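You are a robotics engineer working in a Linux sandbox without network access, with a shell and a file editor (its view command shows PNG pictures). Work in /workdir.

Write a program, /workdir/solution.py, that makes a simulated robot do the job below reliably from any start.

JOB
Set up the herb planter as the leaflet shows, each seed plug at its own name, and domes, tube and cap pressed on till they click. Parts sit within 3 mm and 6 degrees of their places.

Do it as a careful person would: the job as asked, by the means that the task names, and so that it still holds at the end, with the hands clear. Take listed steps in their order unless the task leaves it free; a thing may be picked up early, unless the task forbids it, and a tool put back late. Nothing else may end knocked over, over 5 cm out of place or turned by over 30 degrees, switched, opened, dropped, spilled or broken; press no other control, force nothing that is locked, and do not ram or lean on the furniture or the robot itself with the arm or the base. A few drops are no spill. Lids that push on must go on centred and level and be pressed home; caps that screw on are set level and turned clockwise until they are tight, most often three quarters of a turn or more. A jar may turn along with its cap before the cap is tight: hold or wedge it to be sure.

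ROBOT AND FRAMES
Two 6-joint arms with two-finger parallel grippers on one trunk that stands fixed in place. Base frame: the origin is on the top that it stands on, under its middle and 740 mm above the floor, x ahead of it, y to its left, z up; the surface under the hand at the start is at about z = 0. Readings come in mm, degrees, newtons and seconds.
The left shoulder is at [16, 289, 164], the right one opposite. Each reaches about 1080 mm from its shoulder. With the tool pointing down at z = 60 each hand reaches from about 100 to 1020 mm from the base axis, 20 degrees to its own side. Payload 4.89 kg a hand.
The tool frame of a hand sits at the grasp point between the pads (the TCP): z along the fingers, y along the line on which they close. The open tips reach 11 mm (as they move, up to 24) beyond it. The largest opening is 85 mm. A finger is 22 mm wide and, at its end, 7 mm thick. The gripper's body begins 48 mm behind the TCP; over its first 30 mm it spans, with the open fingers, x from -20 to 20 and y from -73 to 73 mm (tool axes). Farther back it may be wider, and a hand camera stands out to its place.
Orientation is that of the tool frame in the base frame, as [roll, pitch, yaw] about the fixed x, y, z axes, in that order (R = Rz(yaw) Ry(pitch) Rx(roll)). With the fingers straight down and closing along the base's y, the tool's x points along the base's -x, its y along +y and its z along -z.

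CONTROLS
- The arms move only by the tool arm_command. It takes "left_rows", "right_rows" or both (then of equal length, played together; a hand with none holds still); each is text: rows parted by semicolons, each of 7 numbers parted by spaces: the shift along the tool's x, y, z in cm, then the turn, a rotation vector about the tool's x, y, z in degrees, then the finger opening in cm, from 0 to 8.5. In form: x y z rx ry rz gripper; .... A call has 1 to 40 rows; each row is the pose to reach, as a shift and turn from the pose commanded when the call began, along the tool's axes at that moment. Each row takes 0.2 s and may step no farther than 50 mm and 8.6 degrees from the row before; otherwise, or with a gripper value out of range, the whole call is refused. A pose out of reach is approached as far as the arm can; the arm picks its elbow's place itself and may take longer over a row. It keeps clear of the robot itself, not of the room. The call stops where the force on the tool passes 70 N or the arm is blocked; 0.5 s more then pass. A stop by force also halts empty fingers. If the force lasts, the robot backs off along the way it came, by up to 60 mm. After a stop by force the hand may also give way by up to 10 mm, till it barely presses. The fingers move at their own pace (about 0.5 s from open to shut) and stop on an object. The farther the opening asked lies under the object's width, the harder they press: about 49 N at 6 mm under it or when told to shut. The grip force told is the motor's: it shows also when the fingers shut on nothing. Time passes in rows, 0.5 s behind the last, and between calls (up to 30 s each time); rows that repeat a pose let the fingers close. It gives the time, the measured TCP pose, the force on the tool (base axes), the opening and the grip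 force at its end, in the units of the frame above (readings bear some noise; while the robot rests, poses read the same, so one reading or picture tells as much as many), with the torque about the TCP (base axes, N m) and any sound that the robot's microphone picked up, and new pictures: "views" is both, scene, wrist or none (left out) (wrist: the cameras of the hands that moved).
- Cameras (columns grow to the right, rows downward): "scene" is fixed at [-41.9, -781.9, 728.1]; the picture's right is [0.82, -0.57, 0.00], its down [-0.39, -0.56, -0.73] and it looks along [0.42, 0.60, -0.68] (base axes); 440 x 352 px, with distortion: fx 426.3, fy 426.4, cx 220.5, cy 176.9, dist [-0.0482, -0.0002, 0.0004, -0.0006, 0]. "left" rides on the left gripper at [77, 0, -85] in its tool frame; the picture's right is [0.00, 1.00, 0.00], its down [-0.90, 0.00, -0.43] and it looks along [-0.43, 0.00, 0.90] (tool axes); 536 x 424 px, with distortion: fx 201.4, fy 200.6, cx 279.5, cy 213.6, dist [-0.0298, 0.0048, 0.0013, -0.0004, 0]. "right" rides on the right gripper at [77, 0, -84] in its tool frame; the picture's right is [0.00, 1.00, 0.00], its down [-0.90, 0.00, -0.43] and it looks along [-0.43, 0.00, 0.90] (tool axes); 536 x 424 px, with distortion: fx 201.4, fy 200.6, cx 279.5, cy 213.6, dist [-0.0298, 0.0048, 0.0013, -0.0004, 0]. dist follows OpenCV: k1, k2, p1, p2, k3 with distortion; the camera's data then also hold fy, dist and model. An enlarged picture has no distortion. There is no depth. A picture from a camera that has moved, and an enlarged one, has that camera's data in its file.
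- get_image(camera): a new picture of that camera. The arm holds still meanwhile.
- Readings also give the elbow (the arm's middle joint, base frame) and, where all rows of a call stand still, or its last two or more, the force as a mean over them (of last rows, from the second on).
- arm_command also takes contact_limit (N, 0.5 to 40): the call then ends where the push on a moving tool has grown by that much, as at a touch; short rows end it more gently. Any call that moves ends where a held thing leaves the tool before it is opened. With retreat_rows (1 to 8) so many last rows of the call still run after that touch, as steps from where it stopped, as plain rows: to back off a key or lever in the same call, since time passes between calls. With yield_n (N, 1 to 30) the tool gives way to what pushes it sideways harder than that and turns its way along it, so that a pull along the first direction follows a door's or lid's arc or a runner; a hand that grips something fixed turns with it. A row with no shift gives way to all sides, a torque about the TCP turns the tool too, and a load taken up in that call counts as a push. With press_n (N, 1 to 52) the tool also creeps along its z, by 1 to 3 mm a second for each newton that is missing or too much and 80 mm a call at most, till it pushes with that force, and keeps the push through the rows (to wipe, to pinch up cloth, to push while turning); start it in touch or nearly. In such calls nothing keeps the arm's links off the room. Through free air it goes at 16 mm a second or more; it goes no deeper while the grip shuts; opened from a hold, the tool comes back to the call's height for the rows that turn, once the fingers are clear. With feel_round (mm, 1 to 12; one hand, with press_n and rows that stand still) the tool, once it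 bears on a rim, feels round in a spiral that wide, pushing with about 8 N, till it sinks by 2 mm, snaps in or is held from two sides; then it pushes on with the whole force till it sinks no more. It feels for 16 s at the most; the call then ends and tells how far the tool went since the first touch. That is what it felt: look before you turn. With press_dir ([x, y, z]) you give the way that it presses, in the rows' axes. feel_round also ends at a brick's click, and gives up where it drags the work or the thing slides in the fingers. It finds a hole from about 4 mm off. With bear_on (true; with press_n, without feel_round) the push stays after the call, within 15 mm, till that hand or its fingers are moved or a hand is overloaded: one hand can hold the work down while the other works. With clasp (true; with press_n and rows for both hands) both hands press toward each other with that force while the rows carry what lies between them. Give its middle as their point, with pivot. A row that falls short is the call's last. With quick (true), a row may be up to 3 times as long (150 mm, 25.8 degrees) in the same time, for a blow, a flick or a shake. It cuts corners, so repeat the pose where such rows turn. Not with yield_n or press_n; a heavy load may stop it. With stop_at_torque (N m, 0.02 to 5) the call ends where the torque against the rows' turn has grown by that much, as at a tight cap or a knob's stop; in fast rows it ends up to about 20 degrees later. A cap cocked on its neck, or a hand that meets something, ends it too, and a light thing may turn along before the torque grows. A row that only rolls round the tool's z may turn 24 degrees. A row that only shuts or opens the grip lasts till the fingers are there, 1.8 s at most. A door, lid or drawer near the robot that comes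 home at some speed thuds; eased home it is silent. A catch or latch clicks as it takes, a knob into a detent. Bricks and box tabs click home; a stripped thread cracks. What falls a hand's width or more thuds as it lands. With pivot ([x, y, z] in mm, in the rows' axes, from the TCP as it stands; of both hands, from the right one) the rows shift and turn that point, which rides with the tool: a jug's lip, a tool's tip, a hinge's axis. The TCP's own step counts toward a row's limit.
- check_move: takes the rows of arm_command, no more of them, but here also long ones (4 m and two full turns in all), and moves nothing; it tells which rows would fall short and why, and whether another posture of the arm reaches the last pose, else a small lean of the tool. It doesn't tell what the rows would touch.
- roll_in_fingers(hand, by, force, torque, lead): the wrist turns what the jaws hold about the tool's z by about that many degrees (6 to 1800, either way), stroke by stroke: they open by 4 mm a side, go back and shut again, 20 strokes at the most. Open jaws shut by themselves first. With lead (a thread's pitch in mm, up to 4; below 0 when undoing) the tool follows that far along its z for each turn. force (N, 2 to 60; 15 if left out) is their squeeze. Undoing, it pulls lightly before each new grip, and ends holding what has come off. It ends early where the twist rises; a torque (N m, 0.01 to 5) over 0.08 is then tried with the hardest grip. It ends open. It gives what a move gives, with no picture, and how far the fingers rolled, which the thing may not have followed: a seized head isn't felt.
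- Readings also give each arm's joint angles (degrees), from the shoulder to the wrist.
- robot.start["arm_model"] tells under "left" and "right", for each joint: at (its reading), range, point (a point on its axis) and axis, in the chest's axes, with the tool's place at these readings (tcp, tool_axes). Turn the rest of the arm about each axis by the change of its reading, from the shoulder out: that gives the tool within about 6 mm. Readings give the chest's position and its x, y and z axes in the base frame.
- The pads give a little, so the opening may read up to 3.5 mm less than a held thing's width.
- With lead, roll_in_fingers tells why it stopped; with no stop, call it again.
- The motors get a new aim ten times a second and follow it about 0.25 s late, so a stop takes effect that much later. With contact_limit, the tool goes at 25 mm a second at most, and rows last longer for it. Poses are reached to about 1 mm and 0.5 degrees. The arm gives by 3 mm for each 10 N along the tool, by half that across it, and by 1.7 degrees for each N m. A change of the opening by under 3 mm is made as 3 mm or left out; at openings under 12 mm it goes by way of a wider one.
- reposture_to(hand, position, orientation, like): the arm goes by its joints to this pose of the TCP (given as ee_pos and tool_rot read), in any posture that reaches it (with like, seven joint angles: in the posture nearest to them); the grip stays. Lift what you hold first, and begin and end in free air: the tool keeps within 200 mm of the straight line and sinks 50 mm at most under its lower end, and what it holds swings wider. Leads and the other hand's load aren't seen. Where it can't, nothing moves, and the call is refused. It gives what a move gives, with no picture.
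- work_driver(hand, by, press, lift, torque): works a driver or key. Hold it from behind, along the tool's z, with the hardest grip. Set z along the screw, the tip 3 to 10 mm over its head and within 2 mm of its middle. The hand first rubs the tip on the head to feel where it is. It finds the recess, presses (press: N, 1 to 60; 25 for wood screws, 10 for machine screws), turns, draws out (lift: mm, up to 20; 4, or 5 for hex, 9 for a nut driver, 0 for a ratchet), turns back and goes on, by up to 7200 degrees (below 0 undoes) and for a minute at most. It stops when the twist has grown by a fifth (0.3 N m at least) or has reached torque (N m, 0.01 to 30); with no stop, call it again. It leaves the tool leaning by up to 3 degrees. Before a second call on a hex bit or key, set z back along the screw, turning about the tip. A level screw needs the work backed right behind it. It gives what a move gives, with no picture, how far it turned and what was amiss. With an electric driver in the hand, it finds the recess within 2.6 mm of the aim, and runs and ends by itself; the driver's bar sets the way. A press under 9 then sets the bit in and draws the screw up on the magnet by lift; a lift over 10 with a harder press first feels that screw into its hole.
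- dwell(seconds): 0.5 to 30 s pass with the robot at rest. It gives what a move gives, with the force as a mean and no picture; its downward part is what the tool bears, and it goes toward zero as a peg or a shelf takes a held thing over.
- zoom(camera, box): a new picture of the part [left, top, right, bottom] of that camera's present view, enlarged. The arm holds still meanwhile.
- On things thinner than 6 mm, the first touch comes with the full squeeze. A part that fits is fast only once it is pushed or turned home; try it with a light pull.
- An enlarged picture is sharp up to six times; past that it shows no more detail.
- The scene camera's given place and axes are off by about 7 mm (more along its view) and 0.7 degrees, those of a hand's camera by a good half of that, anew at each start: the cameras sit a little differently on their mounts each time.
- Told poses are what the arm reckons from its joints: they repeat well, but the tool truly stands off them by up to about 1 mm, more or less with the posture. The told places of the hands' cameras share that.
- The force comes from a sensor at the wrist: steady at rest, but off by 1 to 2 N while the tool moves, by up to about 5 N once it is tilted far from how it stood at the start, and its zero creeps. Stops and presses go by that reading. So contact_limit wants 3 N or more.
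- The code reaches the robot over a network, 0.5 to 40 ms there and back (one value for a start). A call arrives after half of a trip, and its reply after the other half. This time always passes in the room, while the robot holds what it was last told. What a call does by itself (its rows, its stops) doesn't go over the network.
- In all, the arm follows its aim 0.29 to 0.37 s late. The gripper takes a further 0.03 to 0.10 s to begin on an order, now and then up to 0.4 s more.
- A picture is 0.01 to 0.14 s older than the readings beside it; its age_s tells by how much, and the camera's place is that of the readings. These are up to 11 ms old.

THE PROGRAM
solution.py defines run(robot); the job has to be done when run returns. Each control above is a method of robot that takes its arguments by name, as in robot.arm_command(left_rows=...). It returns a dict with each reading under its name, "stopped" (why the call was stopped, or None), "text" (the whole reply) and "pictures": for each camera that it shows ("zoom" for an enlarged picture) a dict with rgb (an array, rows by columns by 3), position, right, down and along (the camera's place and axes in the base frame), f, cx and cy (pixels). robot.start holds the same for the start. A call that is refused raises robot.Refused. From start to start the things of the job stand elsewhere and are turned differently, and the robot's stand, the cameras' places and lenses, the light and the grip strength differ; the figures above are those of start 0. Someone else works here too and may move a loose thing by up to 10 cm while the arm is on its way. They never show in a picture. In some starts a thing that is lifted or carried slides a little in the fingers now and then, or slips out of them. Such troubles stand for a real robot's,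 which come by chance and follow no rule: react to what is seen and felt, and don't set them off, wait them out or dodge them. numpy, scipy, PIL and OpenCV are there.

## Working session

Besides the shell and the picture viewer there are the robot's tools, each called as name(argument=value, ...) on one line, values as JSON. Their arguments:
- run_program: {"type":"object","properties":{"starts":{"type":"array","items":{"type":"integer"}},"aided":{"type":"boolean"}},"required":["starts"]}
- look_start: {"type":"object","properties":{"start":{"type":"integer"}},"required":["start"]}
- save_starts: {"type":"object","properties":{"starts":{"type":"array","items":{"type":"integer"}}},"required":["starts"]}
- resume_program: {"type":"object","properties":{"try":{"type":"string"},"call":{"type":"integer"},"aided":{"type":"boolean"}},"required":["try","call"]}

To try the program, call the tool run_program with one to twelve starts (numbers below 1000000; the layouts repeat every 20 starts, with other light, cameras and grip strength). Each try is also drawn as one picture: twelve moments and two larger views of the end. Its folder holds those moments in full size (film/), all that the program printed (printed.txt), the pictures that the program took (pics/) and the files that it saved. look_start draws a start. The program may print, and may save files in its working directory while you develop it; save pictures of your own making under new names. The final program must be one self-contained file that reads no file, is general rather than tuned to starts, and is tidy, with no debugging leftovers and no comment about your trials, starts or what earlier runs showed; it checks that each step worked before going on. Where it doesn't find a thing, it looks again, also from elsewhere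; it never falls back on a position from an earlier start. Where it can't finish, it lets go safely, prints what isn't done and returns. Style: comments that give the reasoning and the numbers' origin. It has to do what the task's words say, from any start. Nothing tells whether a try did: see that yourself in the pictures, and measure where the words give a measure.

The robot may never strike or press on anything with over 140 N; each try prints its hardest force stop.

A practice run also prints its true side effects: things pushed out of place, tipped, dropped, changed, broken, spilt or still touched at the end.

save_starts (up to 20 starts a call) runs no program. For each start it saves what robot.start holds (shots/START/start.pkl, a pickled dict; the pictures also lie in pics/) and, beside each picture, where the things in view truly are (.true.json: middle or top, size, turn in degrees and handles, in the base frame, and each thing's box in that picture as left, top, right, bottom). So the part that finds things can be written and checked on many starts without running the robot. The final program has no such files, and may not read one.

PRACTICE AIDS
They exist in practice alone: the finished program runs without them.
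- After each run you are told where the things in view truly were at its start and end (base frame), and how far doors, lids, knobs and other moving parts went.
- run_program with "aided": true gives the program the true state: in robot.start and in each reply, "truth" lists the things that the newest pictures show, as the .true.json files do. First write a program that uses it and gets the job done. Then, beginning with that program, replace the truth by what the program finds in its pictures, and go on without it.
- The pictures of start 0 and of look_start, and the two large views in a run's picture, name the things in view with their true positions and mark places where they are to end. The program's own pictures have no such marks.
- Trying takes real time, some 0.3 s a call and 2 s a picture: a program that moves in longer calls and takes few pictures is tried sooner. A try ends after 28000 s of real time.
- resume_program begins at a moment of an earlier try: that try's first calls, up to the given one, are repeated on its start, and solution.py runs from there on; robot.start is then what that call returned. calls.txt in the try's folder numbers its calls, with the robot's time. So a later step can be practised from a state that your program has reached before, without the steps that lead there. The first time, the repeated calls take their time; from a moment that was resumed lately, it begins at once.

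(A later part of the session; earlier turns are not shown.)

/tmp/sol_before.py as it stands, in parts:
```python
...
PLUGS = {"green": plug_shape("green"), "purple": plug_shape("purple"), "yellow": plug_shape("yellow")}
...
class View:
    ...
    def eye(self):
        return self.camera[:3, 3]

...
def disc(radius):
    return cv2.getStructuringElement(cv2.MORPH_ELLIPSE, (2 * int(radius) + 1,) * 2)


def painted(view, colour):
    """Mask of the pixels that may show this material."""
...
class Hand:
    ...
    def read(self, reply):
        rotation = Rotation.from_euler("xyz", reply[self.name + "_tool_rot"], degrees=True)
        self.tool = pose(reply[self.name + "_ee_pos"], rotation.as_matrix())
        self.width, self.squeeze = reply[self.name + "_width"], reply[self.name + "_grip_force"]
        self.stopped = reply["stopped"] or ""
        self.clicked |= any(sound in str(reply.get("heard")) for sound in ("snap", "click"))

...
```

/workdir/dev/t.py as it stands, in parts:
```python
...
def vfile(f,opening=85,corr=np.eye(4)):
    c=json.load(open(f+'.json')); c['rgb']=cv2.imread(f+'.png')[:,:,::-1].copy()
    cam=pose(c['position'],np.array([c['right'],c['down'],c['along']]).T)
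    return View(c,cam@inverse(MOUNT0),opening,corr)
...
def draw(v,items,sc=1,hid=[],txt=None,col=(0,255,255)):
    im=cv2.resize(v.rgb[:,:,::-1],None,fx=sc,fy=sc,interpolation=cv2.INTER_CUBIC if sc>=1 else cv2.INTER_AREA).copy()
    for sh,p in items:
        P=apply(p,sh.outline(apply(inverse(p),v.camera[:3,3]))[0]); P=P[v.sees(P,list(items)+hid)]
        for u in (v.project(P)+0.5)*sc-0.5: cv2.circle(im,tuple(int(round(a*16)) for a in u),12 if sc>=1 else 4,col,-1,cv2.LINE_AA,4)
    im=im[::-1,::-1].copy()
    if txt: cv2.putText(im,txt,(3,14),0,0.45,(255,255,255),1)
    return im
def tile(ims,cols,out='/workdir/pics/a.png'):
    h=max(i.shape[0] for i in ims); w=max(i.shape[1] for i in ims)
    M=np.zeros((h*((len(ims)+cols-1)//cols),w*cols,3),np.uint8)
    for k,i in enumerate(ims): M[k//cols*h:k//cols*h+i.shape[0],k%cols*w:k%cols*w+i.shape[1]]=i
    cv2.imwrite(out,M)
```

```bash
cd /workdir && sed -n 860,1230p solution.py
```

```text
        poses = self.path(self.aim, goal, pace) + [goal]
        while poses:
            count = sum(1 for _ in itertools.takewhile(  # a rotation vector wraps at half a turn
                lambda p: np.linalg.norm(turn_of(self.aim[:3, :3].T @ p[:3, :3])) < 160, poses[:MOST_ROWS]))
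            arrived, poses = self.send(poses[:count]), poses[count:]
            if self.stopped or not (arrived or poses or self.send(self.path(self.aim, goal, 10)[:4])):
                raise Setback(f"the {self.name} hand stopped short: {self.stopped[:90] or 'out of reach'}")

    def touch(self, goal, pace=5.0, force=4.0):
        """A slow move that ends at the first touch; tells whether it touched."""
        self.send(self.path(self.aim, goal, pace)[:MOST_ROWS], contact_limit=force)
        return bool(self.stopped)

    def press(self, force, rows=4, **options):
        """Pushes straight down, however the tool leans."""
        self.send([self.aim] * rows, press_n=force, press_dir=(-self.aim[2, :3]).tolist(), **options)

    def grip(self, opening):
        self.opening = min(opening, OPEN)
        self.send([self.aim])

    def grasps(self):
        """Empty fingers reach the opening asked for and go slack."""
        return self.squeeze > 3 and self.width > self.opening + 1

    def rise(self, z):
        if z > self.aim[2, 3] + 2:
            self.move(shifted(self.aim, UP * (z - self.aim[2, 3])), pace=25)

    def park(self):
        self.rise(HIGH - 60)
        self.move(pose((400, 620 * self.side, HIGH), facing(0)), OPEN)

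    def look(self, point, half_width):
        """An enlarged picture that spans half_width mm to each side of a point."""
        x, y, depth = apply(inverse(self.tool @ self.mount), point)
        size = np.array(self.lens["rgb"].shape[1::-1])
        flat = np.array([x, y]) / max(depth, 30.0)
        centre = flat * (1 + self.lens["dist"][0] * min(flat @ flat, 2)) * self.lens["f"]
        half = size * np.clip(half_width / max(depth, 30.0) * self.lens["f"] / size[0], 1 / 12, 1 / 2)
        centre = np.clip(centre + [self.lens["cx"], self.lens["cy"]], half, size - half)
        box = [int(round(n)) for n in (*(centre - half), *(centre + half))]
        picture = self.robot.zoom(camera=self.name, box=box)["pictures"]["zoom"]
        return View(picture, self.tool, self.width, self.correction)


# ------------------------------------------------------------------- the kit and the table

Hold = namedtuple("Hold", "width height")  # between the jaws, and of the pads over the part's foot


class Step:
    """One part, its seat in the trough's frame and the way it is handled.

    It is put in by its top; the waist is for picking it up when it has fallen. slack: how far
    above its seat it may stand and still be within the seat's lead-in; squeeze: how far under
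    its width the jaws are told to close."""

    def __init__(self, name, shape, x, z, bearer, top, waist, slack, squeeze=10, clicks=False):
        self.name, self.shape, self.seat, self.bearer = name, shape, pose((x, 0, z)), bearer
        self.top, self.waist, self.slack, self.squeeze, self.clicks = top, waist, slack, squeeze, clicks
        self.done, self.setbacks = False, 0
        self.origin = None  # where it was last picked up

    def hold(self, grip):
        """The hold that goes with a tool's pose in the part's frame (or the other way round)."""
        return self.top if grip[2, 2] < -0.5 else self.waist


def leaflet_steps():
    """The steps in the leaflet's order; the seats' heights follow from the stacked parts' sizes.

    Rigid parts get the full grip; the plugs are soft and the domes thin, so they get less. The
    plugs get their cups later, when the names on the deck have been read."""
    cork = Step("float", FLOAT, WELL, 16, None, Hold(12, 81), Hold(30, 11), 5)
    deck = Step("deck", DECK, 0, 70, None, Hold(56, 8.5), None, 3)
    cups = [Step(f"cup {n}", CUP, x, 40.5, deck, Hold(47, 50), Hold(39, 26), 5) for n, x in enumerate(CUP_HOLES, 1)]
    plugs = [Step(f"{colour} plug", shape, 0, 62.5, None, Hold(27, 45), Hold(27, 20), 7, squeeze=3)
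             for colour, shape in PLUGS.items()]
    domes = [Step(f"dome {n}", DOME, cup.seat[0, 3], 96, cup, Hold(47, 12), Hold(47, 10), 2.3, squeeze=7, clicks=True)
             for n, cup in enumerate(cups, 1)]
    tube = Step("tube", TUBE, WELL, 72, deck, Hold(24, 34), Hold(32, 13), 4, clicks=True)
    cap = Step("cap", CAP, WELL, 119, tube, Hold(31, 10), Hold(31, 7), 4, clicks=True)
    return [cork, deck, *cups, *plugs, *domes, tube, cap]


Sighting = namedtuple("Sighting", "score shape pose view")
SURE = 0.35  # look-alikes, such as any straight edge on the wooden table for the deck, score less

# TCP x, y and yaw for overviews: first the middle and the two sides, which together cover the
# table before the robot, then others that see farther out and behind things.
STATIONS = [(360, -90, 0), (360, -410, 0), (360, 220, 0), (470, -250, 0), (470, 80, 0), (280, -150, 90),
            (280, 30, -90), (480, 350, 0), (420, -600, 0)]


def middle_of(shape, p):
    return apply(p, shape.middle)


class Table:
    """What is known of the things on the table, and which hand is over it."""

    def __init__(self, robot, steps):
        self.left, self.right = Hand(robot, "left"), Hand(robot, "right")
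        self.hand, self.steps = self.left, steps
        self.trough = self.leaflet = None
        self.trays, self.loose = [], []
        self.blocked = []   # tool poses on the way to which something unseen was touched
        self.mistaken = []  # sightings that a close look didn't bear out

    def use(self, hand):
        """One hand works at a time; the other waits beside its own shoulder."""
        if hand is not self.hand:
            self.hand.park()
            self.hand = hand

    def use_hand_for(self, point):
        """Changes hands only where the arm would be too stretched to turn its tool freely."""
        if apart(point, self.hand.base) > 640:
            self.use(min((self.left, self.right), key=lambda hand: apart(point, hand.base)))

    def overview(self, x, y, yaw=0):
        self.hand.rise(200)
        self.hand.move(pose((x, y, HIGH + 20), facing(yaw)))
        return self.hand.look(apply(self.hand.tool, (0, 0, HIGH)), 350)

    def planter(self):
        return Assembly([(TROUGH, np.eye(4))] + [(step.shape, step.seat) for step in self.steps if step.done])

    def in_reach(self, points):
        """Which points lie on the table before the robot, and not in the leaflet's drawings."""
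        allowed = (points[:, 0] > 70) & (points[:, 0] < 720) & (np.abs(points[:, 1] + 80) < 640)
        if self.leaflet is not None:
            local = apply(inverse(self.leaflet), points)
            allowed &= (local[:, 0] < LEAFLET.LEAN * local[:, 2]) | (np.abs(local[:, 1]) > 215)
        return allowed

    def floor(self, point):
        """Height of the table or of a tray's bottom under a point."""
        on_tray = any(np.all(np.abs(apply(inverse(tray), point)[:2]) < (160, 135)) for tray in self.trays)
        return 4.0 if on_tray else 0.0

    def obstacles(self):
        """Surface points of each thing that the hand has to keep clear of."""
        solids = pieces([(self.planter(), self.trough)]) + [(TRAY, tray) for tray in self.trays]
        solids += [(s.shape, s.pose) for s in self.loose]
        if self.leaflet is not None:
            solids.append((LEAFLET, self.leaflet))
        return [apply(p, shape.surface()) for shape, p in solids]

    def prepare(self):
        """Calibrates both cameras on the trough and finds what will stay where it is."""
        self.right.rise(HIGH)
        for hand, station in ((self.right, STATIONS[1]), (self.left, STATIONS[2])):
            self.use(hand)
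            self.calibrate()
            view = self.overview(*station)
            self.trays += [shifted(tray, -UP * tray[2, 3])
                           for score, tray in find(view, TRAY, self.in_reach)[:1] if score > 0.25]
            self.note_parts(view)
        view = self.overview(*STATIONS[0])
        self.note_parts(view)

    def calibrate(self):
        """Seen with the hand turned three ways, an error of the camera's place moves the trough
        round in a circle; two heights and views from the side bring out its tilt and roll."""
        hand = self.hand
        for twist in (0, 20, 10, 30):  # each attempt looks from other sides
            self.find_planter()
            top, views = apply(self.trough, TROUGH.height * UP), []
            for yaw, z, aside in ((0, 330, 130), (-115, 330, 0), (-115, 200, 0), (0, 200, 0), (115, 200, 0),
                                  (0, 330, -130)):
                rotation = facing(heading(top - hand.base) + yaw + twist * hand.side)
                position = (top - 50 * rotation[:, 0] + aside * Y) * [1, 1, 0] + z * UP
                tool = pose(hand.clear_of_base(position, OWN_COLUMN), rotation)
                if hand.reaches(tool):
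                    hand.move(tool)
                    views.append(hand.look(top, 175))
            calibration = calibrate(views, TROUGH, self.trough)
            if calibration:
                hand.correction, trough = calibration
                for view in views:
                    view.camera = view.camera @ hand.correction
                self.trough = self.well_first(views, trough)[0]
                return
        raise Setback(f"the {hand.name} camera's views of the trough don't agree")

    def find_planter(self, load=()):
        """Seeks the planter all over the table. A fallen part or the load, (shape, pose in the tool
        frame), may hide some of it, so a faint likeness counts if a second view agrees."""
        planter = self.planter() if any(step.done for step in self.steps) else TROUGH
        earlier = []
        for station in (s for s in STATIONS if apart(s, self.hand.base) < 720):
            view = self.overview(*station)
            hiders = [(shape, view.tool @ p) for shape, p in load]
            if self.leaflet is None:
                found = find(view, LEAFLET, lambda points: points[:, 0] > 400)
                self.leaflet = found[0][1] if found and found[0][0] > 0.3 else None
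            for score, p in find(view, planter, self.in_reach, hiders=hiders)[:1]:
                p = fit_pose([view], planter, shifted(p, -UP * p[2, 3]), [3, 3, 0, 0, 0, 1], 6, hiders)[0]
                p, clear = self.well_first([view], p, hiders)
                if clear and (score > 0.3 or any(apart(p[:3, 3], place) < 8 for place in earlier)):
                    self.trough = p
                    return
                if score > 0.12:
                    earlier.append(p[:3, 3])
        raise Setback("the trough isn't to be seen")

    def well_first(self, views, trough, hiders=()):
        """The trough's pose, turned so that its x points to the well, and whether that shows clearly.
        Its ends differ by the parts in it, or at first only by the well's ring."""
        marks = Assembly(self.planter().members[1:] or [(WELL_RING, pose((WELL, 0, 16)))])
        ways = [trough, trough @ pose(rotation=turn(180 * UP))]
        matches = [fit_pose(views, marks, p, [1, 1, 0, 0, 0, 0], 3, [(TROUGH, p), *hiders])[1] for p in ways]
        return ways[np.argmax(matches)], max(matches) > max(min(matches), 0.1) + 0.1  # grain alone gives 0.1

    def follow_planter(self, view, hiders=(), least=0.2):
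        """Measures the planter anew; tells whether it is still near where it was."""
        planter = self.planter()
        p, match = fit_pose([view], planter, self.trough, [2, 2, 0, 0, 0, 0.7], 7, hiders)
        if match * colour_match(view, planter, p, hiders) < least:
            return False
        self.trough = p
        return True

    def note_parts(self, view, sought=None, fallen=False):
        """Brings the list of loose parts up to date. If the sought shape has fallen, it may lie
        anyhow, and on the planter too."""
        hiders = [(self.planter(), self.trough)]
        wanted = [step.shape for step in self.steps if not step.done]
        for shape in dict.fromkeys(wanted):
            if shape is DECK and sought is not DECK and any(s.shape is DECK and s.score > SURE for s in self.loose):
                continue  # slow to seek, and too flat to be in the way
            self.loose = [s for s in self.loose if s.shape is not shape
                          or not view.sees(apply(s.pose, shape.skin[::9, 0]), hiders).all()]
            if fallen and shape is sought:
                tilts, floors = ((0, -16, 16, 180), (10, 70)) if shape is DECK else ((0, 40, 88, 180), (2, 45, 85))
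            else:  # only tall parts topple when they are pushed; the deck lies on battens
                tilts = (0, 88) if shape.height > 2 * shape.radius else (0,)
                floors = (12,) if shape is DECK else (2,)
            fitted = [middle_of(s.shape, self.trough @ s.seat) for s in self.steps
                      if s.done and KEYS.get(s.shape) == KEYS.get(shape)]
            for score, p in find(view, shape, self.in_reach, tilts, floors, hiders):
                pixel = view.project(middle_of(shape, p))
                if any(apart(view.on_plane(pixel, middle[2]), middle) < 22 for middle in fitted):
                    continue  # that one is already part of the planter
                doubts = sum(s.shape is shape and apart(s.pose[:3, 3], p[:3, 3]) < 12 for s in self.mistaken)
                self.loose.append(Sighting(score * 0.6 ** doubts * (1 if p[2, 2] > 0.95 else 0.85), shape, p, view))
        kept = []
        for new in sorted(self.loose, key=lambda s: -s.score):
            same = [middle_of(s.shape, s.pose) for s in kept if s.shape is new.shape]
            if (new.score > 0.15 and len(same) < wanted.count(new.shape)
                    and all(apart(middle, middle_of(new.shape, new.pose)) > 38 for middle in same)):
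                kept.append(new)
        self.loose = kept

    def may_have_fallen(self, shape):
        return any(step.setbacks for step in self.steps if step.shape is shape)

    def seek(self, step):
        """A fresh sighting of a loose part for this step: the first sure one, else the best of all."""
        known = [middle_of(s.shape, s.pose) for s in self.loose if s.shape is step.shape]
        if step.origin is not None:  # it has been in the fingers, so it may lie under them
            known.insert(0, self.hand.tool[:3, 3])
        likely = [(np.clip(x + 30, 360, 480), y, 0) for x, y, _ in known[:2]] + STATIONS[:3]
        faint = []
        for count, station in enumerate(likely + STATIONS[::-1]):
            self.use_hand_for(station)
            view = self.overview(*station)
            if view.sees(apply(self.trough, TROUGH.skin[:, 0])).all() and not self.follow_planter(view):
                self.find_planter()
            self.note_parts(view, step.shape, count >= len(likely) or self.may_have_fallen(step.shape))
            faint += [s for s in self.loose if s.shape is step.shape and s.view is view][:1]
            if faint and faint[-1].score > SURE:
                break
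        if not faint:
            raise Setback("it isn't to be seen")
        return max(faint, key=lambda s: s.score)

    def forget(self, sighting):
        middle = middle_of(sighting.shape, sighting.pose)
        self.loose = [s for s in self.loose
                      if s.shape is not sighting.shape or apart(middle_of(s.shape, s.pose), middle) > 20]


# ------------------------------------------------------------------------- choosing grips

WRIST = 266.0  # from the TCP back to where the wrist's axes cross


def lowest(p, points):
    return apply(p, points)[:, 2].min()


def unspun(part):
    """A round part's pose, turned about its own axis so that its y lies level."""
    axis = part[:3, 2]
    return pose(part[:3, 3], turn(UP * heading(axis)) @ turn(Y * angle(axis, UP)))


def grip_on(step, spin, lean):
    """The tool's pose in a part's frame, with the pads across its axis and 7 mm of their length
    past the hold. Leaning pads go a little higher, so that their corners reach no lower."""
    rotation = facing(spin, lean)
    hold = step.hold(rotation)
    height = hold.height + 6 * abs(rotation[2, 0]) * (hold is step.top)
    return pose(height * UP - rotation[:, 2] * (tip_length(hold.width) - 7), rotation)


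def lean_needed(hand, point):
    """How far the tool must lean outward over a point for the wrist to clear the arm's base."""
    return np.degrees(np.arcsin(np.clip((OWN_COLUMN - 12 - apart(point, hand.base)) / WRIST, 0, 1)))


def awkwardness(hand, tool, opening, obstacles):
    """The cost of a tool pose: twist, tilt and nearness to each obstacle."""
    gripper, c = Gripper(opening), hand.coordinates(tool)
    wrist = apart(apply(tool, -WRIST * UP), hand.base)
    twist = c[6] - heading(c[:3] - hand.base) / 2
    cost = (twist / 100) ** 2 + (np.linalg.norm(c[3:6]) / 25) ** 2 + max(0, OWN_COLUMN - wrist, wrist - 820) ** 2 / 60
    if lowest(tool, gripper.corners()[16:]) < 8:  # anything but the fingers near the table
        return np.inf
    for points in obstacles:
        local = apply(inverse(tool), points)
        gaps = gripper.distances(local[np.all(np.abs(local[:, :2]) < 115, axis=1)])
        cost += 12 * max(0, 1 - gaps.min(initial=99) / 8) ** 2 + 15 * np.sqrt(np.sum(gaps == 0))
    return cost


def first_in_reach(hand, choices):
    """The cheapest of (cost, tool, ...) to which the arm can come down from above."""
    for choice in sorted(choices, key=lambda c: c[0])[:30]:
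        tool = choice[1]
        if choice[0] < np.inf and hand.reaches(shifted(tool, UP * (230 - tool[2, 3])), shifted(tool, -5 * UP)):
            return choice[1:]
    raise Setback(f"the {hand.name} hand can't reach it")


# ------------------------------------------------------------------------------- the job

class Job:
    """Works through the leaflet's steps."""
    ATTEMPTS = 10  # for each step

    def __init__(self, robot):
        self.steps = leaflet_steps()
        self.table = Table(robot, self.steps)
        self.step = None  # the step in hand
        self.held = None  # its part's pose in the tool frame, while the fingers hold it

    @property
    def hand(self):
        return self.table.hand

    def work(self):
        self.table.prepare()
        while not all(step.done for step in self.steps):
            step = self.step = next(step for step in self.steps if not step.done)
            try:
                self.attempt()
                step.done = True
            except Setback as setback:
                step.setbacks += 1
                print(f"{step.name}: {setback}")
                if step.setbacks >= self.ATTEMPTS:
                    return

    def attempt(self):
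        """Does the step, going on from whatever state a setback has left."""
        step = self.step
        if step.setbacks:
```

```bash
cd /workdir && sed -n 1230,1601p solution.py
```

```text
        if step.setbacks:
            self.hand.rise(self.travel_height(self.hand.aim))
        if self.holding() and step.setbacks % 3 == 0:  # perhaps it isn't held as it seems
            self.put_back()
        if not self.holding():
            self.pick()
        if step.hold(self.held) is step.waist:
            self.hand_over()
        seat = self.place()
        if step.clicks:
            self.press_home(seat)  # the click at the right depth is its proof
        else:
            self.inspect()

    def holding(self):
        if not self.hand.grasps():
            self.held = None
        return self.held is not None

    def check_hold(self):
        if not self.holding():
            raise Setback("it slipped out of the fingers")

    def travel_height(self, tool):
        """The TCP's height at which hand and part, so turned, pass 15 mm over everything."""
        points = Gripper(self.hand.opening).corners()
        if self.held is not None:
            points = np.concatenate([points, apply(self.held, self.step.shape.surface())])
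        tops = [apply(s.pose, s.shape.skin[:, 0])[:, 2].max() for s in self.table.loose]
        return max(self.table.planter().height, FLOAT.height + 4, *tops) + 15 + tool[2, 3] - lowest(tool, points)

    def travel(self, goal, opening=None):
        """Up and across, to the goal or to travelling height above it."""
        hand, leaflet = self.hand, self.table.leaflet
        height = max(self.travel_height(p) for p in [hand.aim, *hand.path(hand.aim, goal, 1000)])
        hand.rise(height)
        if self.held is not None and leaflet is not None:  # a long part needs room to turn
            excess = hand.aim[0, 3] + self.step.shape.radius - 20 - leaflet[0, 3]
            if excess > 0:
                hand.move(shifted(hand.aim, -excess * X))
        hand.move(shifted(goal, UP * max(0.0, height - goal[2, 3])), opening)

    # picking up

    def grip_pose(self, part, grip):
        """The tool's pose for a grip, raised if the fingertips would scrape the floor."""
        tool = part @ grip
        tips = lowest(tool, Gripper(self.step.hold(grip).width).corners()[:8])
        return shifted(tool, UP * max(0.0, self.table.floor(tool[:3, 3]) + 1 - tips))

    def choose_grip(self, part):
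        """The grip and the opening to approach with. A part that lies on its side can be stood up
        if it is taken aslant; a grip by the waist costs more, as the other hand has to take over."""
        step, hand, table = self.step, self.hand, self.table
        seat, obstacles = table.trough @ step.seat, table.obstacles()
        if step.shape is DECK:
            grips = [pose(x * X) @ grip_on(step, spin, 0) for spin in (0, 180) for x in (0, -12, 12, -24, 24)]
            grips = [(abs(grip[0, 3]) / 10 + awkwardness(hand, seat @ grip, 70, []), grip) for grip in grips]
        else:
            leans = [lean for lean in (0, 12, 22, 33, 45, -20) if max(lean, 0) >= lean_needed(hand, seat[:3, 3])]
            grips = [(min(abs(lean) / 20, 4), grip_on(step, spin, lean))
                     for spin in range(0, 360, 15) for lean in leans + [-75, -90, -105, -120, -135, -150]]
        choices = []
        for cost, grip in grips:
            tool, width = self.grip_pose(part, grip), step.hold(grip).width
            if angle(tool[:3, 2], -UP) < 52 and abs(tool[2, 1]) < 0.6:
                changes = [inverse(tool) @ failed for failed in table.blocked]
                cost += 20 * tool[2, 1] ** 2 + 25 * sum(
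                    np.linalg.norm(c[:3, 3]) < 10 and min(abs(c[1, 1]), c[2, 2]) > 0.93 for c in changes)
                choices += [(cost + extra + awkwardness(hand, tool, width + room, obstacles), tool, grip, width + room)
                            for room, extra in ((18, 0), (8, 2))]
        return first_in_reach(hand, choices)[1:]

    def measure(self, sighting, part, views, lift):
        """The loose part's pose from one more, closer view together with the earlier ones;
        lift is how far its height may be off."""
        shape, hiders = sighting.shape, [(self.table.planter(), self.table.trough)]
        views.append(self.hand.look(middle_of(shape, part), 1.2 * shape.reach + 20))
        seen, _ = fit_pose(views, shape, part, freedom(shape, part, 2, lift), 8 + lift, hiders)
        seen, match = fit_pose(views[-1:], shape, seen, [0.4, 0.4, 0, 0, 0, 0], 1.5, hiders)
        if likeness(views[-1], shape, seen, match, hiders) < 0.18 * 0.9 ** self.step.setbacks:
            self.table.mistaken.append(sighting)
            raise Setback("it isn't where it was seen")
        return seen if shape is DECK else pose(seen[:3, 3], swing(part[:3, 2], seen[:3, 2]) @ part[:3, :3])

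    def size_up(self, sighting, views):
        """How a fallen round part lies, from two slanting views between the open fingers."""
        hand, hiders = self.hand, [(self.table.planter(), self.table.trough)]
        middle, obstacles = middle_of(sighting.shape, sighting.pose), self.table.obstacles()
        for _ in range(2):
            choices = []
            for rotation in map(facing, range(0, 360, 20)):
                tool = pose(middle + (180 - middle[2]) * (UP + 0.8 * rotation[:, 0]), rotation)
                hidden = ~unhidden((tool @ hand.mount)[:3, 3], middle + 20 * spokes(8), hiders)
                cost = 20 * hidden.mean() + 10 * any(angle(v.tool[:3, 0], tool[:3, 0]) < 70 for v in views[1:])
                choices.append((cost + awkwardness(hand, tool, OPEN, obstacles), tool))
            self.travel(first_in_reach(hand, choices)[0], OPEN)
            views.append(hand.look(middle, 1.2 * sighting.shape.reach + 40))
        return way_up(views, sighting.shape, sighting.pose, hiders)

    def locate(self, sighting, views):
        """The sighted part's pose, well enough to bring the fingers near."""
        shape, part, table = sighting.shape, sighting.pose, self.table
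        middle, gap = middle_of(shape, part), part[2, 3] - table.floor(part[:3, 3])
        if shape is DECK:
            self.travel(pose(middle * [1, 1, 0] + max(190, middle[2] + 130) * UP, self.overhead(middle)))
            return self.measure(sighting, part, views, 6)
        if part[2, 2] < 0.995 or gap > 15 or table.may_have_fallen(shape):
            return unspun(self.size_up(sighting, views))
        # One view tells little about its height, but it stands on the floor.
        return unspun(shifted(part, views[0].on_plane(views[0].project(middle), middle[2] - gap) - middle))

    def pick(self):
        """Finds the part and grips it. The last look is from just above it, in case it was moved."""
        step, table = self.step, self.table
        if self.hand.opening < OPEN:
            self.hand.grip(OPEN)
        sighting = table.seek(step)
        table.forget(sighting)
        table.use_hand_for(sighting.pose[:3, 3])
        hand, views = self.hand, [sighting.view]
        part = self.locate(sighting, views)
        grip, opening = self.choose_grip(part)
        tool, top = self.grip_pose(part, grip), apply(part, step.shape.surface())[:, 2].max()
        above = shifted(tool, UP * (top + 15 - lowest(tool, Gripper(opening).corners())))
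        self.travel(above, opening)
        hand.move(above, pace=20)
        part = self.measure(sighting, part, views, 1)
        tool = self.grip_pose(part, grip)
        hand.move(shifted(tool, UP * (hand.aim[2, 3] - tool[2, 3] - 8)))
        if hand.touch(tool) and hand.tool[2, 3] > tool[2, 3] + 2:
            table.blocked.append(tool)
            raise Setback("the fingers met something on the way down")
        self.held = self.close_on(hand, part)
        step.origin = part

    def close_on(self, hand, part):
        """Shuts a hand on the part; gives the part's pose in its tool frame."""
        held = inverse(hand.tool) @ part
        hold, opening = self.step.hold(held), hand.opening
        hand.grip(hold.width - self.step.squeeze)
        if not (hand.grasps() and -6 < hand.width - hold.width < 3):
            hand.grip(opening)
            raise Setback("the fingers didn't close on it")
        return shifted(held, -Y * apply(held, hold.height * UP)[1])  # the jaws centre it

    def meeting(self, taker):
        """Where the holding hand offers the part, and the other hand's grip on its top. The jaws
        cross, and the tools form a V high over the table, where neither wrist is stretched."""
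        giver, own = self.hand, inverse(self.held)
        lean = lean_needed(taker, (self.table.trough @ self.step.seat)[:3, 3])
        ways = list(itertools.product((0, -30, 30), (380, 440), (0, 180)))
        for yaw, x, spin in np.roll(ways, -self.step.setbacks, axis=0):
            grip = grip_on(self.step, heading(own[:3, 1]) + spin, lean)
            across, up = unit(grip[:3, 2] - own[:3, 2]) * giver.side, -unit(grip[:3, 2] + own[:3, 2])
            part = pose((x, 0, HIGH - 60), turn(yaw * UP) @ [np.cross(across, up), across, up])
            if giver.reaches(part @ own) and taker.reaches(part @ grip @ pose(-80 * UP), part @ grip):
                return part @ own, grip
        raise Setback("the hands can't meet")

    def hand_over(self):
        """Passes a part held by its waist to the other hand, which takes it by the top."""
        table, giver = self.table, self.hand
        idle = taker = table.left if giver is table.right else table.right
        giver.rise(HIGH - 60)
        offer, grip = self.meeting(taker)
        giver.move(offer)
        self.check_hold()
        self.measure_held()
        try:
            part = giver.tool @ self.held
            taker.move(part @ grip @ pose(-80 * UP), self.step.top.width + 12)
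            taker.touch(part @ grip)
            self.held = self.close_on(taker, part)
            table.hand, idle = taker, giver
            giver.grip(giver.width + 12)
        finally:
            idle.move(idle.aim @ pose(-80 * UP), pace=15)
            idle.park()

    def overhead(self, point, yaw=0.0):
        """Tool axes as near to plumb as the arm allows over a point."""
        lean = lean_needed(self.hand, point)
        return facing(heading(point - self.hand.base) - 20 * self.hand.side, lean + 4) if lean else facing(yaw)

    def release(self):
        self.hand.grip(self.step.hold(self.held).width + LET_GO)
        self.held = None

    def put_back(self):
        """Sets the held part down where it came from, which is known to be free and firm."""
        step, hand, spot = self.step, self.hand, self.step.origin
        if step.shape is not DECK and step.hold(self.held) is step.top:  # upright, however it lay
            spot = pose((*middle_of(step.shape, spot)[:2], lowest(spot, step.shape.surface())))
        tool = self.choose_approach(spot)
        self.travel(tool)
        hand.move(shifted(tool, 25 * UP), pace=15)
        hand.touch(shifted(tool, -8 * UP))
        self.release()
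        hand.rise(self.travel_height(hand.aim))

    # putting in

    def choose_approach(self, seat):
        """The tool's pose that brings the held part to a seat with most room to let go."""
        obstacles = self.table.obstacles()
        tools = [seat @ pose(rotation=turn(spin * UP)) @ inverse(self.held)
                 for spin in ([0] if self.step.shape is DECK else range(0, 360, 10))]
        return first_in_reach(self.hand, [(awkwardness(self.hand, tool, self.hand.width + 12, obstacles), tool)
                                          for tool in tools])[0]

    def measure_held(self):
        """Looks how the part lies in the fingers. Between them it can only slide and pivot, and
        a dome is visibly squashed."""
        hand, shape, held = self.hand, self.step.shape, self.held
        view = hand.look(middle_of(shape, hand.tool @ held), 1.3 * shape.reach + 12)
        squash, fits = (1 - hand.width / self.step.top.width) / 2 if shape is DOME else 0, []

        def model(x):
            squashed = np.diag([1, 1 - squash * (1 + x[6]), 1, 1])
            return [(view, shape, hand.tool @ squashed @ nudged(held, x, shape.middle))]

        for size, doubt in ((0.4, 0.0), (3, 0.04), (8, 0.1)):  # a slide has to explain the picture better
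            turning = 0.7 if shape is DECK else 0.2
            x, match = fit(model, [size, 0.4, size, turning, size, turning, squash > 0], 2.5 * size + 1.5)
            fits.append((match - doubt, nudged(held, x, shape.middle)))
        match, measured = max(fits, key=lambda f: f[0])
        if match > 0.15:
            self.held = measured

    def sight_seat(self, tool):
        """Measures the seat from beside its approach, where the held part doesn't hide it."""
        step, hand, table = self.step, self.hand, self.table
        lean = np.degrees(np.arcsin(tool[2, 0]))
        if step.shape is DECK:
            aside = tool[:3, 1] * -np.sign(tool[:3, 1] @ (X - 0.5 * hand.side * Y))
            self.travel(shifted(tool, 105 * aside + 100 * UP))
        else:
            rotation = facing(heading(-tool[:3, 0]), lean if lean < 36 else 0)
            self.travel(pose(tool[:3, 3] - 50 * unit(tool[:3, 0] * [1, 1, 0]), rotation))
        self.check_hold()
        top = step.bearer.seat[2, 3] + step.bearer.shape.height if step.bearer else TROUGH.height
        view = hand.look(apply(table.trough, (step.seat[0, 3], 0, top)), 190 if step.shape is DECK else 85)
        held = [(step.shape, hand.tool @ self.held)]
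        if not table.follow_planter(view, held, 0.25 * 0.9 ** step.setbacks):
            table.find_planter([(step.shape, self.held)])
            raise Setback("the planter has been moved")
        if step.shape is DECK and not self.sits(self.steps[0], view, held):
            self.put_back()
            self.steps[0].done = False
            raise Setback("the float has left its well")
        if step.bearer is None:
            return table.trough @ step.seat
        # Each part has a little play, so the one that bears the new part is measured by itself.
        bearer, _ = fit_pose([view], step.bearer.shape, table.trough @ step.bearer.seat, [0.5, 0.5, 0, 0, 0, 0], 2,
                             self.others(step.bearer) + held)
        return bearer @ inverse(step.bearer.seat) @ step.seat

    def others(self, step):
        """The planter's solids without this step's part."""
        trough = self.table.trough
        return [(TROUGH, trough)] + [(s.shape, trough @ s.seat) for s in self.steps if s.done and s is not step]

    def place(self):
        """Lowers the held part into its seat and lets go; gives the seat as it was measured."""
        step, hand = self.step, self.hand
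        tool = self.choose_approach(self.table.trough @ step.seat)
        seat = self.sight_seat(tool)
        self.travel(tool)
        self.measure_held()
        part = tool @ self.held
        rotation = seat[:3, :3] if step.shape is DECK else swing(part[:3, 2], UP) @ part[:3, :3]
        tool = pose(seat[:3, 3], rotation) @ inverse(self.held)
        self.travel(tool)
        hand.clicked = False
        if not hand.touch(shifted(tool, -7 * UP)) and self.holding():
            raise Setback("its seat wasn't there")

        def proud():
            self.check_hold()
            return 0 if hand.clicked else (hand.tool @ self.held)[2, 3] - seat[2, 3]

        if step.clicks or (step.shape is DECK and proud() > step.slack):
            hand.press(8)  # enough to slide down a lead-in, too little to slide through the fingers
            if proud() > step.slack:
                hand.press(10, rows=3, feel_round=3)
            hand.press(2, rows=3)
        if proud() > step.slack + 1.5 + 0.5 * step.setbacks:
            raise Setback("it caught on the rim of its seat")
        self.release()
        hand.rise(seat[2, 3] + step.shape.height + 45)
        return seat

    def press_home(self, seat):
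        """The pads would slide on the part under this force, so the shut fingertips push on its top."""
        step, hand = self.step, self.hand
        top = apply(seat, step.shape.height * UP)
        rotation = self.overhead(top, hand.coordinates(hand.aim)[6])
        tip = np.array([-10.0 * (rotation[2, 0] > 0.01), 0, tip_length(0)])  # a leaning tip bears with its edge
        tool = pose(top - rotation @ tip, rotation)
        hand.move(shifted(tool, 20 * UP), 0)
        hand.touch(shifted(tool, -4 * UP), pace=4)
        if not -2.5 < apply(hand.tool, tip)[2] - top[2] < 2.3 + 0.5 * step.setbacks:
            raise Setback("it didn't stay on its seat")
        for force in (12, 20, 30, 40, 51):  # such fits take 5 to 45 N
            hand.press(force, rows=4 if force < 50 else 10)
            if hand.clicked:
                break
        hand.press(2, rows=3)
        proud = apply(hand.tool, tip)[2] - top[2]
        hand.rise(tool[2, 3] + 25)
        # Until it clicks it stands about 1.3 mm proud; only after an earlier attempt can it be home already.
        if not (hand.clicked or (step.setbacks and proud < 0.6)):
            raise Setback("it didn't click")

    def sits(self, step, view, held=()):
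        """Whether the picture shows the step's part in its seat."""
        seat, hiders = self.table.trough @ step.seat, [*self.others(step), *held]
        part, match = fit_pose([view], step.shape, seat, [1.5, 1.5, 0, 0, 0, 0], 4, hiders)
        return match * colour_match(view, step.shape, part, hiders) > 0.2 and apart(part[:3, 3], seat[:3, 3]) < 3

    def view_seat(self):
        """A picture of the step's seat from straight above, between the open fingers."""
        step, hand, seat = self.step, self.hand, self.table.trough @ self.step.seat
        rotation = self.overhead(seat[:3, 3], hand.coordinates(hand.aim)[6])
        height, half_width = (230, 170) if step.shape is DECK else (165, 85)
        self.travel(pose(seat[:3, 3] * [1, 1, 0] + height * UP - 30 * rotation[:, 0], rotation), OPEN)
        return hand.look(apply(seat, step.shape.height * UP), half_width)

    def inspect(self):
        """Looks at the part just put in. The planter may have been moved from under it."""
        step, table, view = self.step, self.table, self.view_seat()
        if not table.follow_planter(view, [(step.shape, table.trough @ step.seat)]):
            table.find_planter()
            view = self.view_seat()
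        if not self.sits(step, view):
            raise Setback("it doesn't sit in its place")
        if step.shape is DECK:
            self.read_names(view, table.trough @ step.seat)

    def read_names(self, view, deck):
        """Gives each plug the cup whose name on the deck is printed on that plug's colour."""
        def agreement(cups):
            return sum(sample(painted(view, KEYS[plug.shape]),
                              view.project(apply(deck, DECK.label(cup.seat[0, 3])))[None]).mean()
                       for plug, cup in zip(plugs, cups))

        plugs = [step for step in self.steps if step.shape in PLUGS.values()]
        order = max(itertools.permutations(step for step in self.steps if step.shape is CUP), key=agreement)
        for plug, cup in zip(plugs, order):
            plug.bearer, plug.seat[0, 3] = cup, cup.seat[0, 3]

    def let_go(self):
        """Sets down whatever is still held: where it came from, or else straight below."""
        hand = self.hand
        try:
            if self.holding():
                self.put_back()
        except Setback:
            hand.touch(shifted(hand.aim, -hand.aim[2, 3] * UP), pace=10)
            hand.grip(hand.width + LET_GO)


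def run(robot):
    job = Job(robot)
    for stage in (job.work, job.let_go, lambda: job.hand.park()):
        try:
            stage()
        except Exception as trouble:  # whatever it is, the hand still has to let go and get clear
            print(f"Giving up: {trouble!r}")
    missing = [step.name for step in job.steps if not step.done]
    print("Not done: " + ", ".join(missing) if missing else "The planter is set up.")
```

```bash
cd /workdir && cat src/*.py | diff - solution.py | head; cat dev/t.py; ls runs | tail -15
```

```text
import glob,pickle,json,time,sys
import numpy as np
np.set_printoptions(precision=2,suppress=True,linewidth=170)
for f in sorted(glob.glob('/workdir/src/*.py')): exec(compile(open(f).read(),f,'exec'))
MOUNT0=pose([76.5,0.4,-84],np.array([[0,1,0],[-0.9027,0,-0.4303],[-0.4303,0,0.9027]]).T)
def vfile(f,opening=85,corr=np.eye(4)):
    c=json.load(open(f+'.json')); c['rgb']=cv2.imread(f+'.png')[:,:,::-1].copy()
    cam=pose(c['position'],np.array([c['right'],c['down'],c['along']]).T)
    return View(c,cam@inverse(MOUNT0),opening,corr)
def vlog(l,corr=np.eye(4)): return View(l['pic'],pose(l['p'],l['R']),l['w'],corr)
SH={'herb trough':TROUGH,'cork float':FLOAT,'oak pot deck':DECK,'seed cup':CUP,'basil seed plug':PLUGS['green'],'chives seed plug':PLUGS['purple'],'thyme seed plug':PLUGS['yellow'],'seed dome':DOME,'water level tube':TUBE,'filler cap':CAP}
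def tpose(t):
    sh=SH[t['name']]; z=t['foot_top_z'][0] if not t['tilt'] else t['centre'][2]-sh.height/2
    return pose([*t['centre'][:2],z],turn(UP*t['yaw']))
def draw(v,items,sc=1,hid=[],txt=None,col=(0,255,255)):
    im=cv2.resize(v.rgb[:,:,::-1],None,fx=sc,fy=sc,interpolation=cv2.INTER_CUBIC if sc>=1 else cv2.INTER_AREA).copy()
    for sh,p in items:
        P=apply(p,sh.outline(apply(inverse(p),v.camera[:3,3]))[0]); P=P[v.sees(P,list(items)+hid)]
        for u in (v.project(P)+0.5)*sc-0.5: cv2.circle(im,tuple(int(round(a*16)) for a in u),12 if sc>=1 else 4,col,-1,cv2.LINE_AA,4)
    im=im[::-1,::-1].copy()
    if txt: cv2.putText(im,txt,(3,14),0,0.45,(255,255,255),1)
    return im
def tile(ims,cols,out='/workdir/pics/a.png'):
    h=max(i.shape[0] for i in ims); w=max(i.shape[1] for i in ims)
    M=np.zeros((h*((len(ims)+cols-1)//cols),w*cols,3),np.uint8)
    for k,i in enumerate(ims): M[k//cols*h:k//cols*h+i.shape[0],k%cols*w:k%cols*w+i.shape[1]]=i
    cv2.imwrite(out,M)
021_start108
021_start109
022_start2
022_start6
023_start110
023_start111
023_start112
023_start113
023_start114
023_start115
023_start116
023_start117
023_start118
023_start119
023_start127
```

```bash
cd /workdir && cat > dev/plugs.py <<'EOF'
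# for each try: the hand-camera picture that shows the three plugs in their cups best
exec(open('/workdir/dev/t.py').read())
ims=[]
for d in sorted(glob.glob('runs/%s_*'%sys.argv[1])):
    best=(0,None)
    for f in sorted(glob.glob(d+'/pics/*zoom*.png'))[40:]:
        v=vfile(f[:-4])
        if v.eye[2]>300: continue
        s=min(cv2.erode(painted(v,c),disc(9)).sum() for c in PLUGS)
        if s>best[0]: best=(s,v)
    if best[1]: ims.append(draw(best[1],[],0.8,txt=d[-3:]))
tile(ims,int(sys.argv[2]))
EOF
python dev/plugs.py 023 4; cp pics/a.png pics/plugs023.png; ls runs/023_start110 runs/023_start110/film
```

```text
runs/023_start110:
calls.txt
film
film.png
pics
printed.txt
solution.py

runs/023_start110/film:
00_0s.png
01_26s.png
02_56s.png
03_97s.png
04_120s.png
05_154s.png
06_193s.png
07_241s.png
08_302s.png
09_401s.png
10_497s.png
11_584s.png
```

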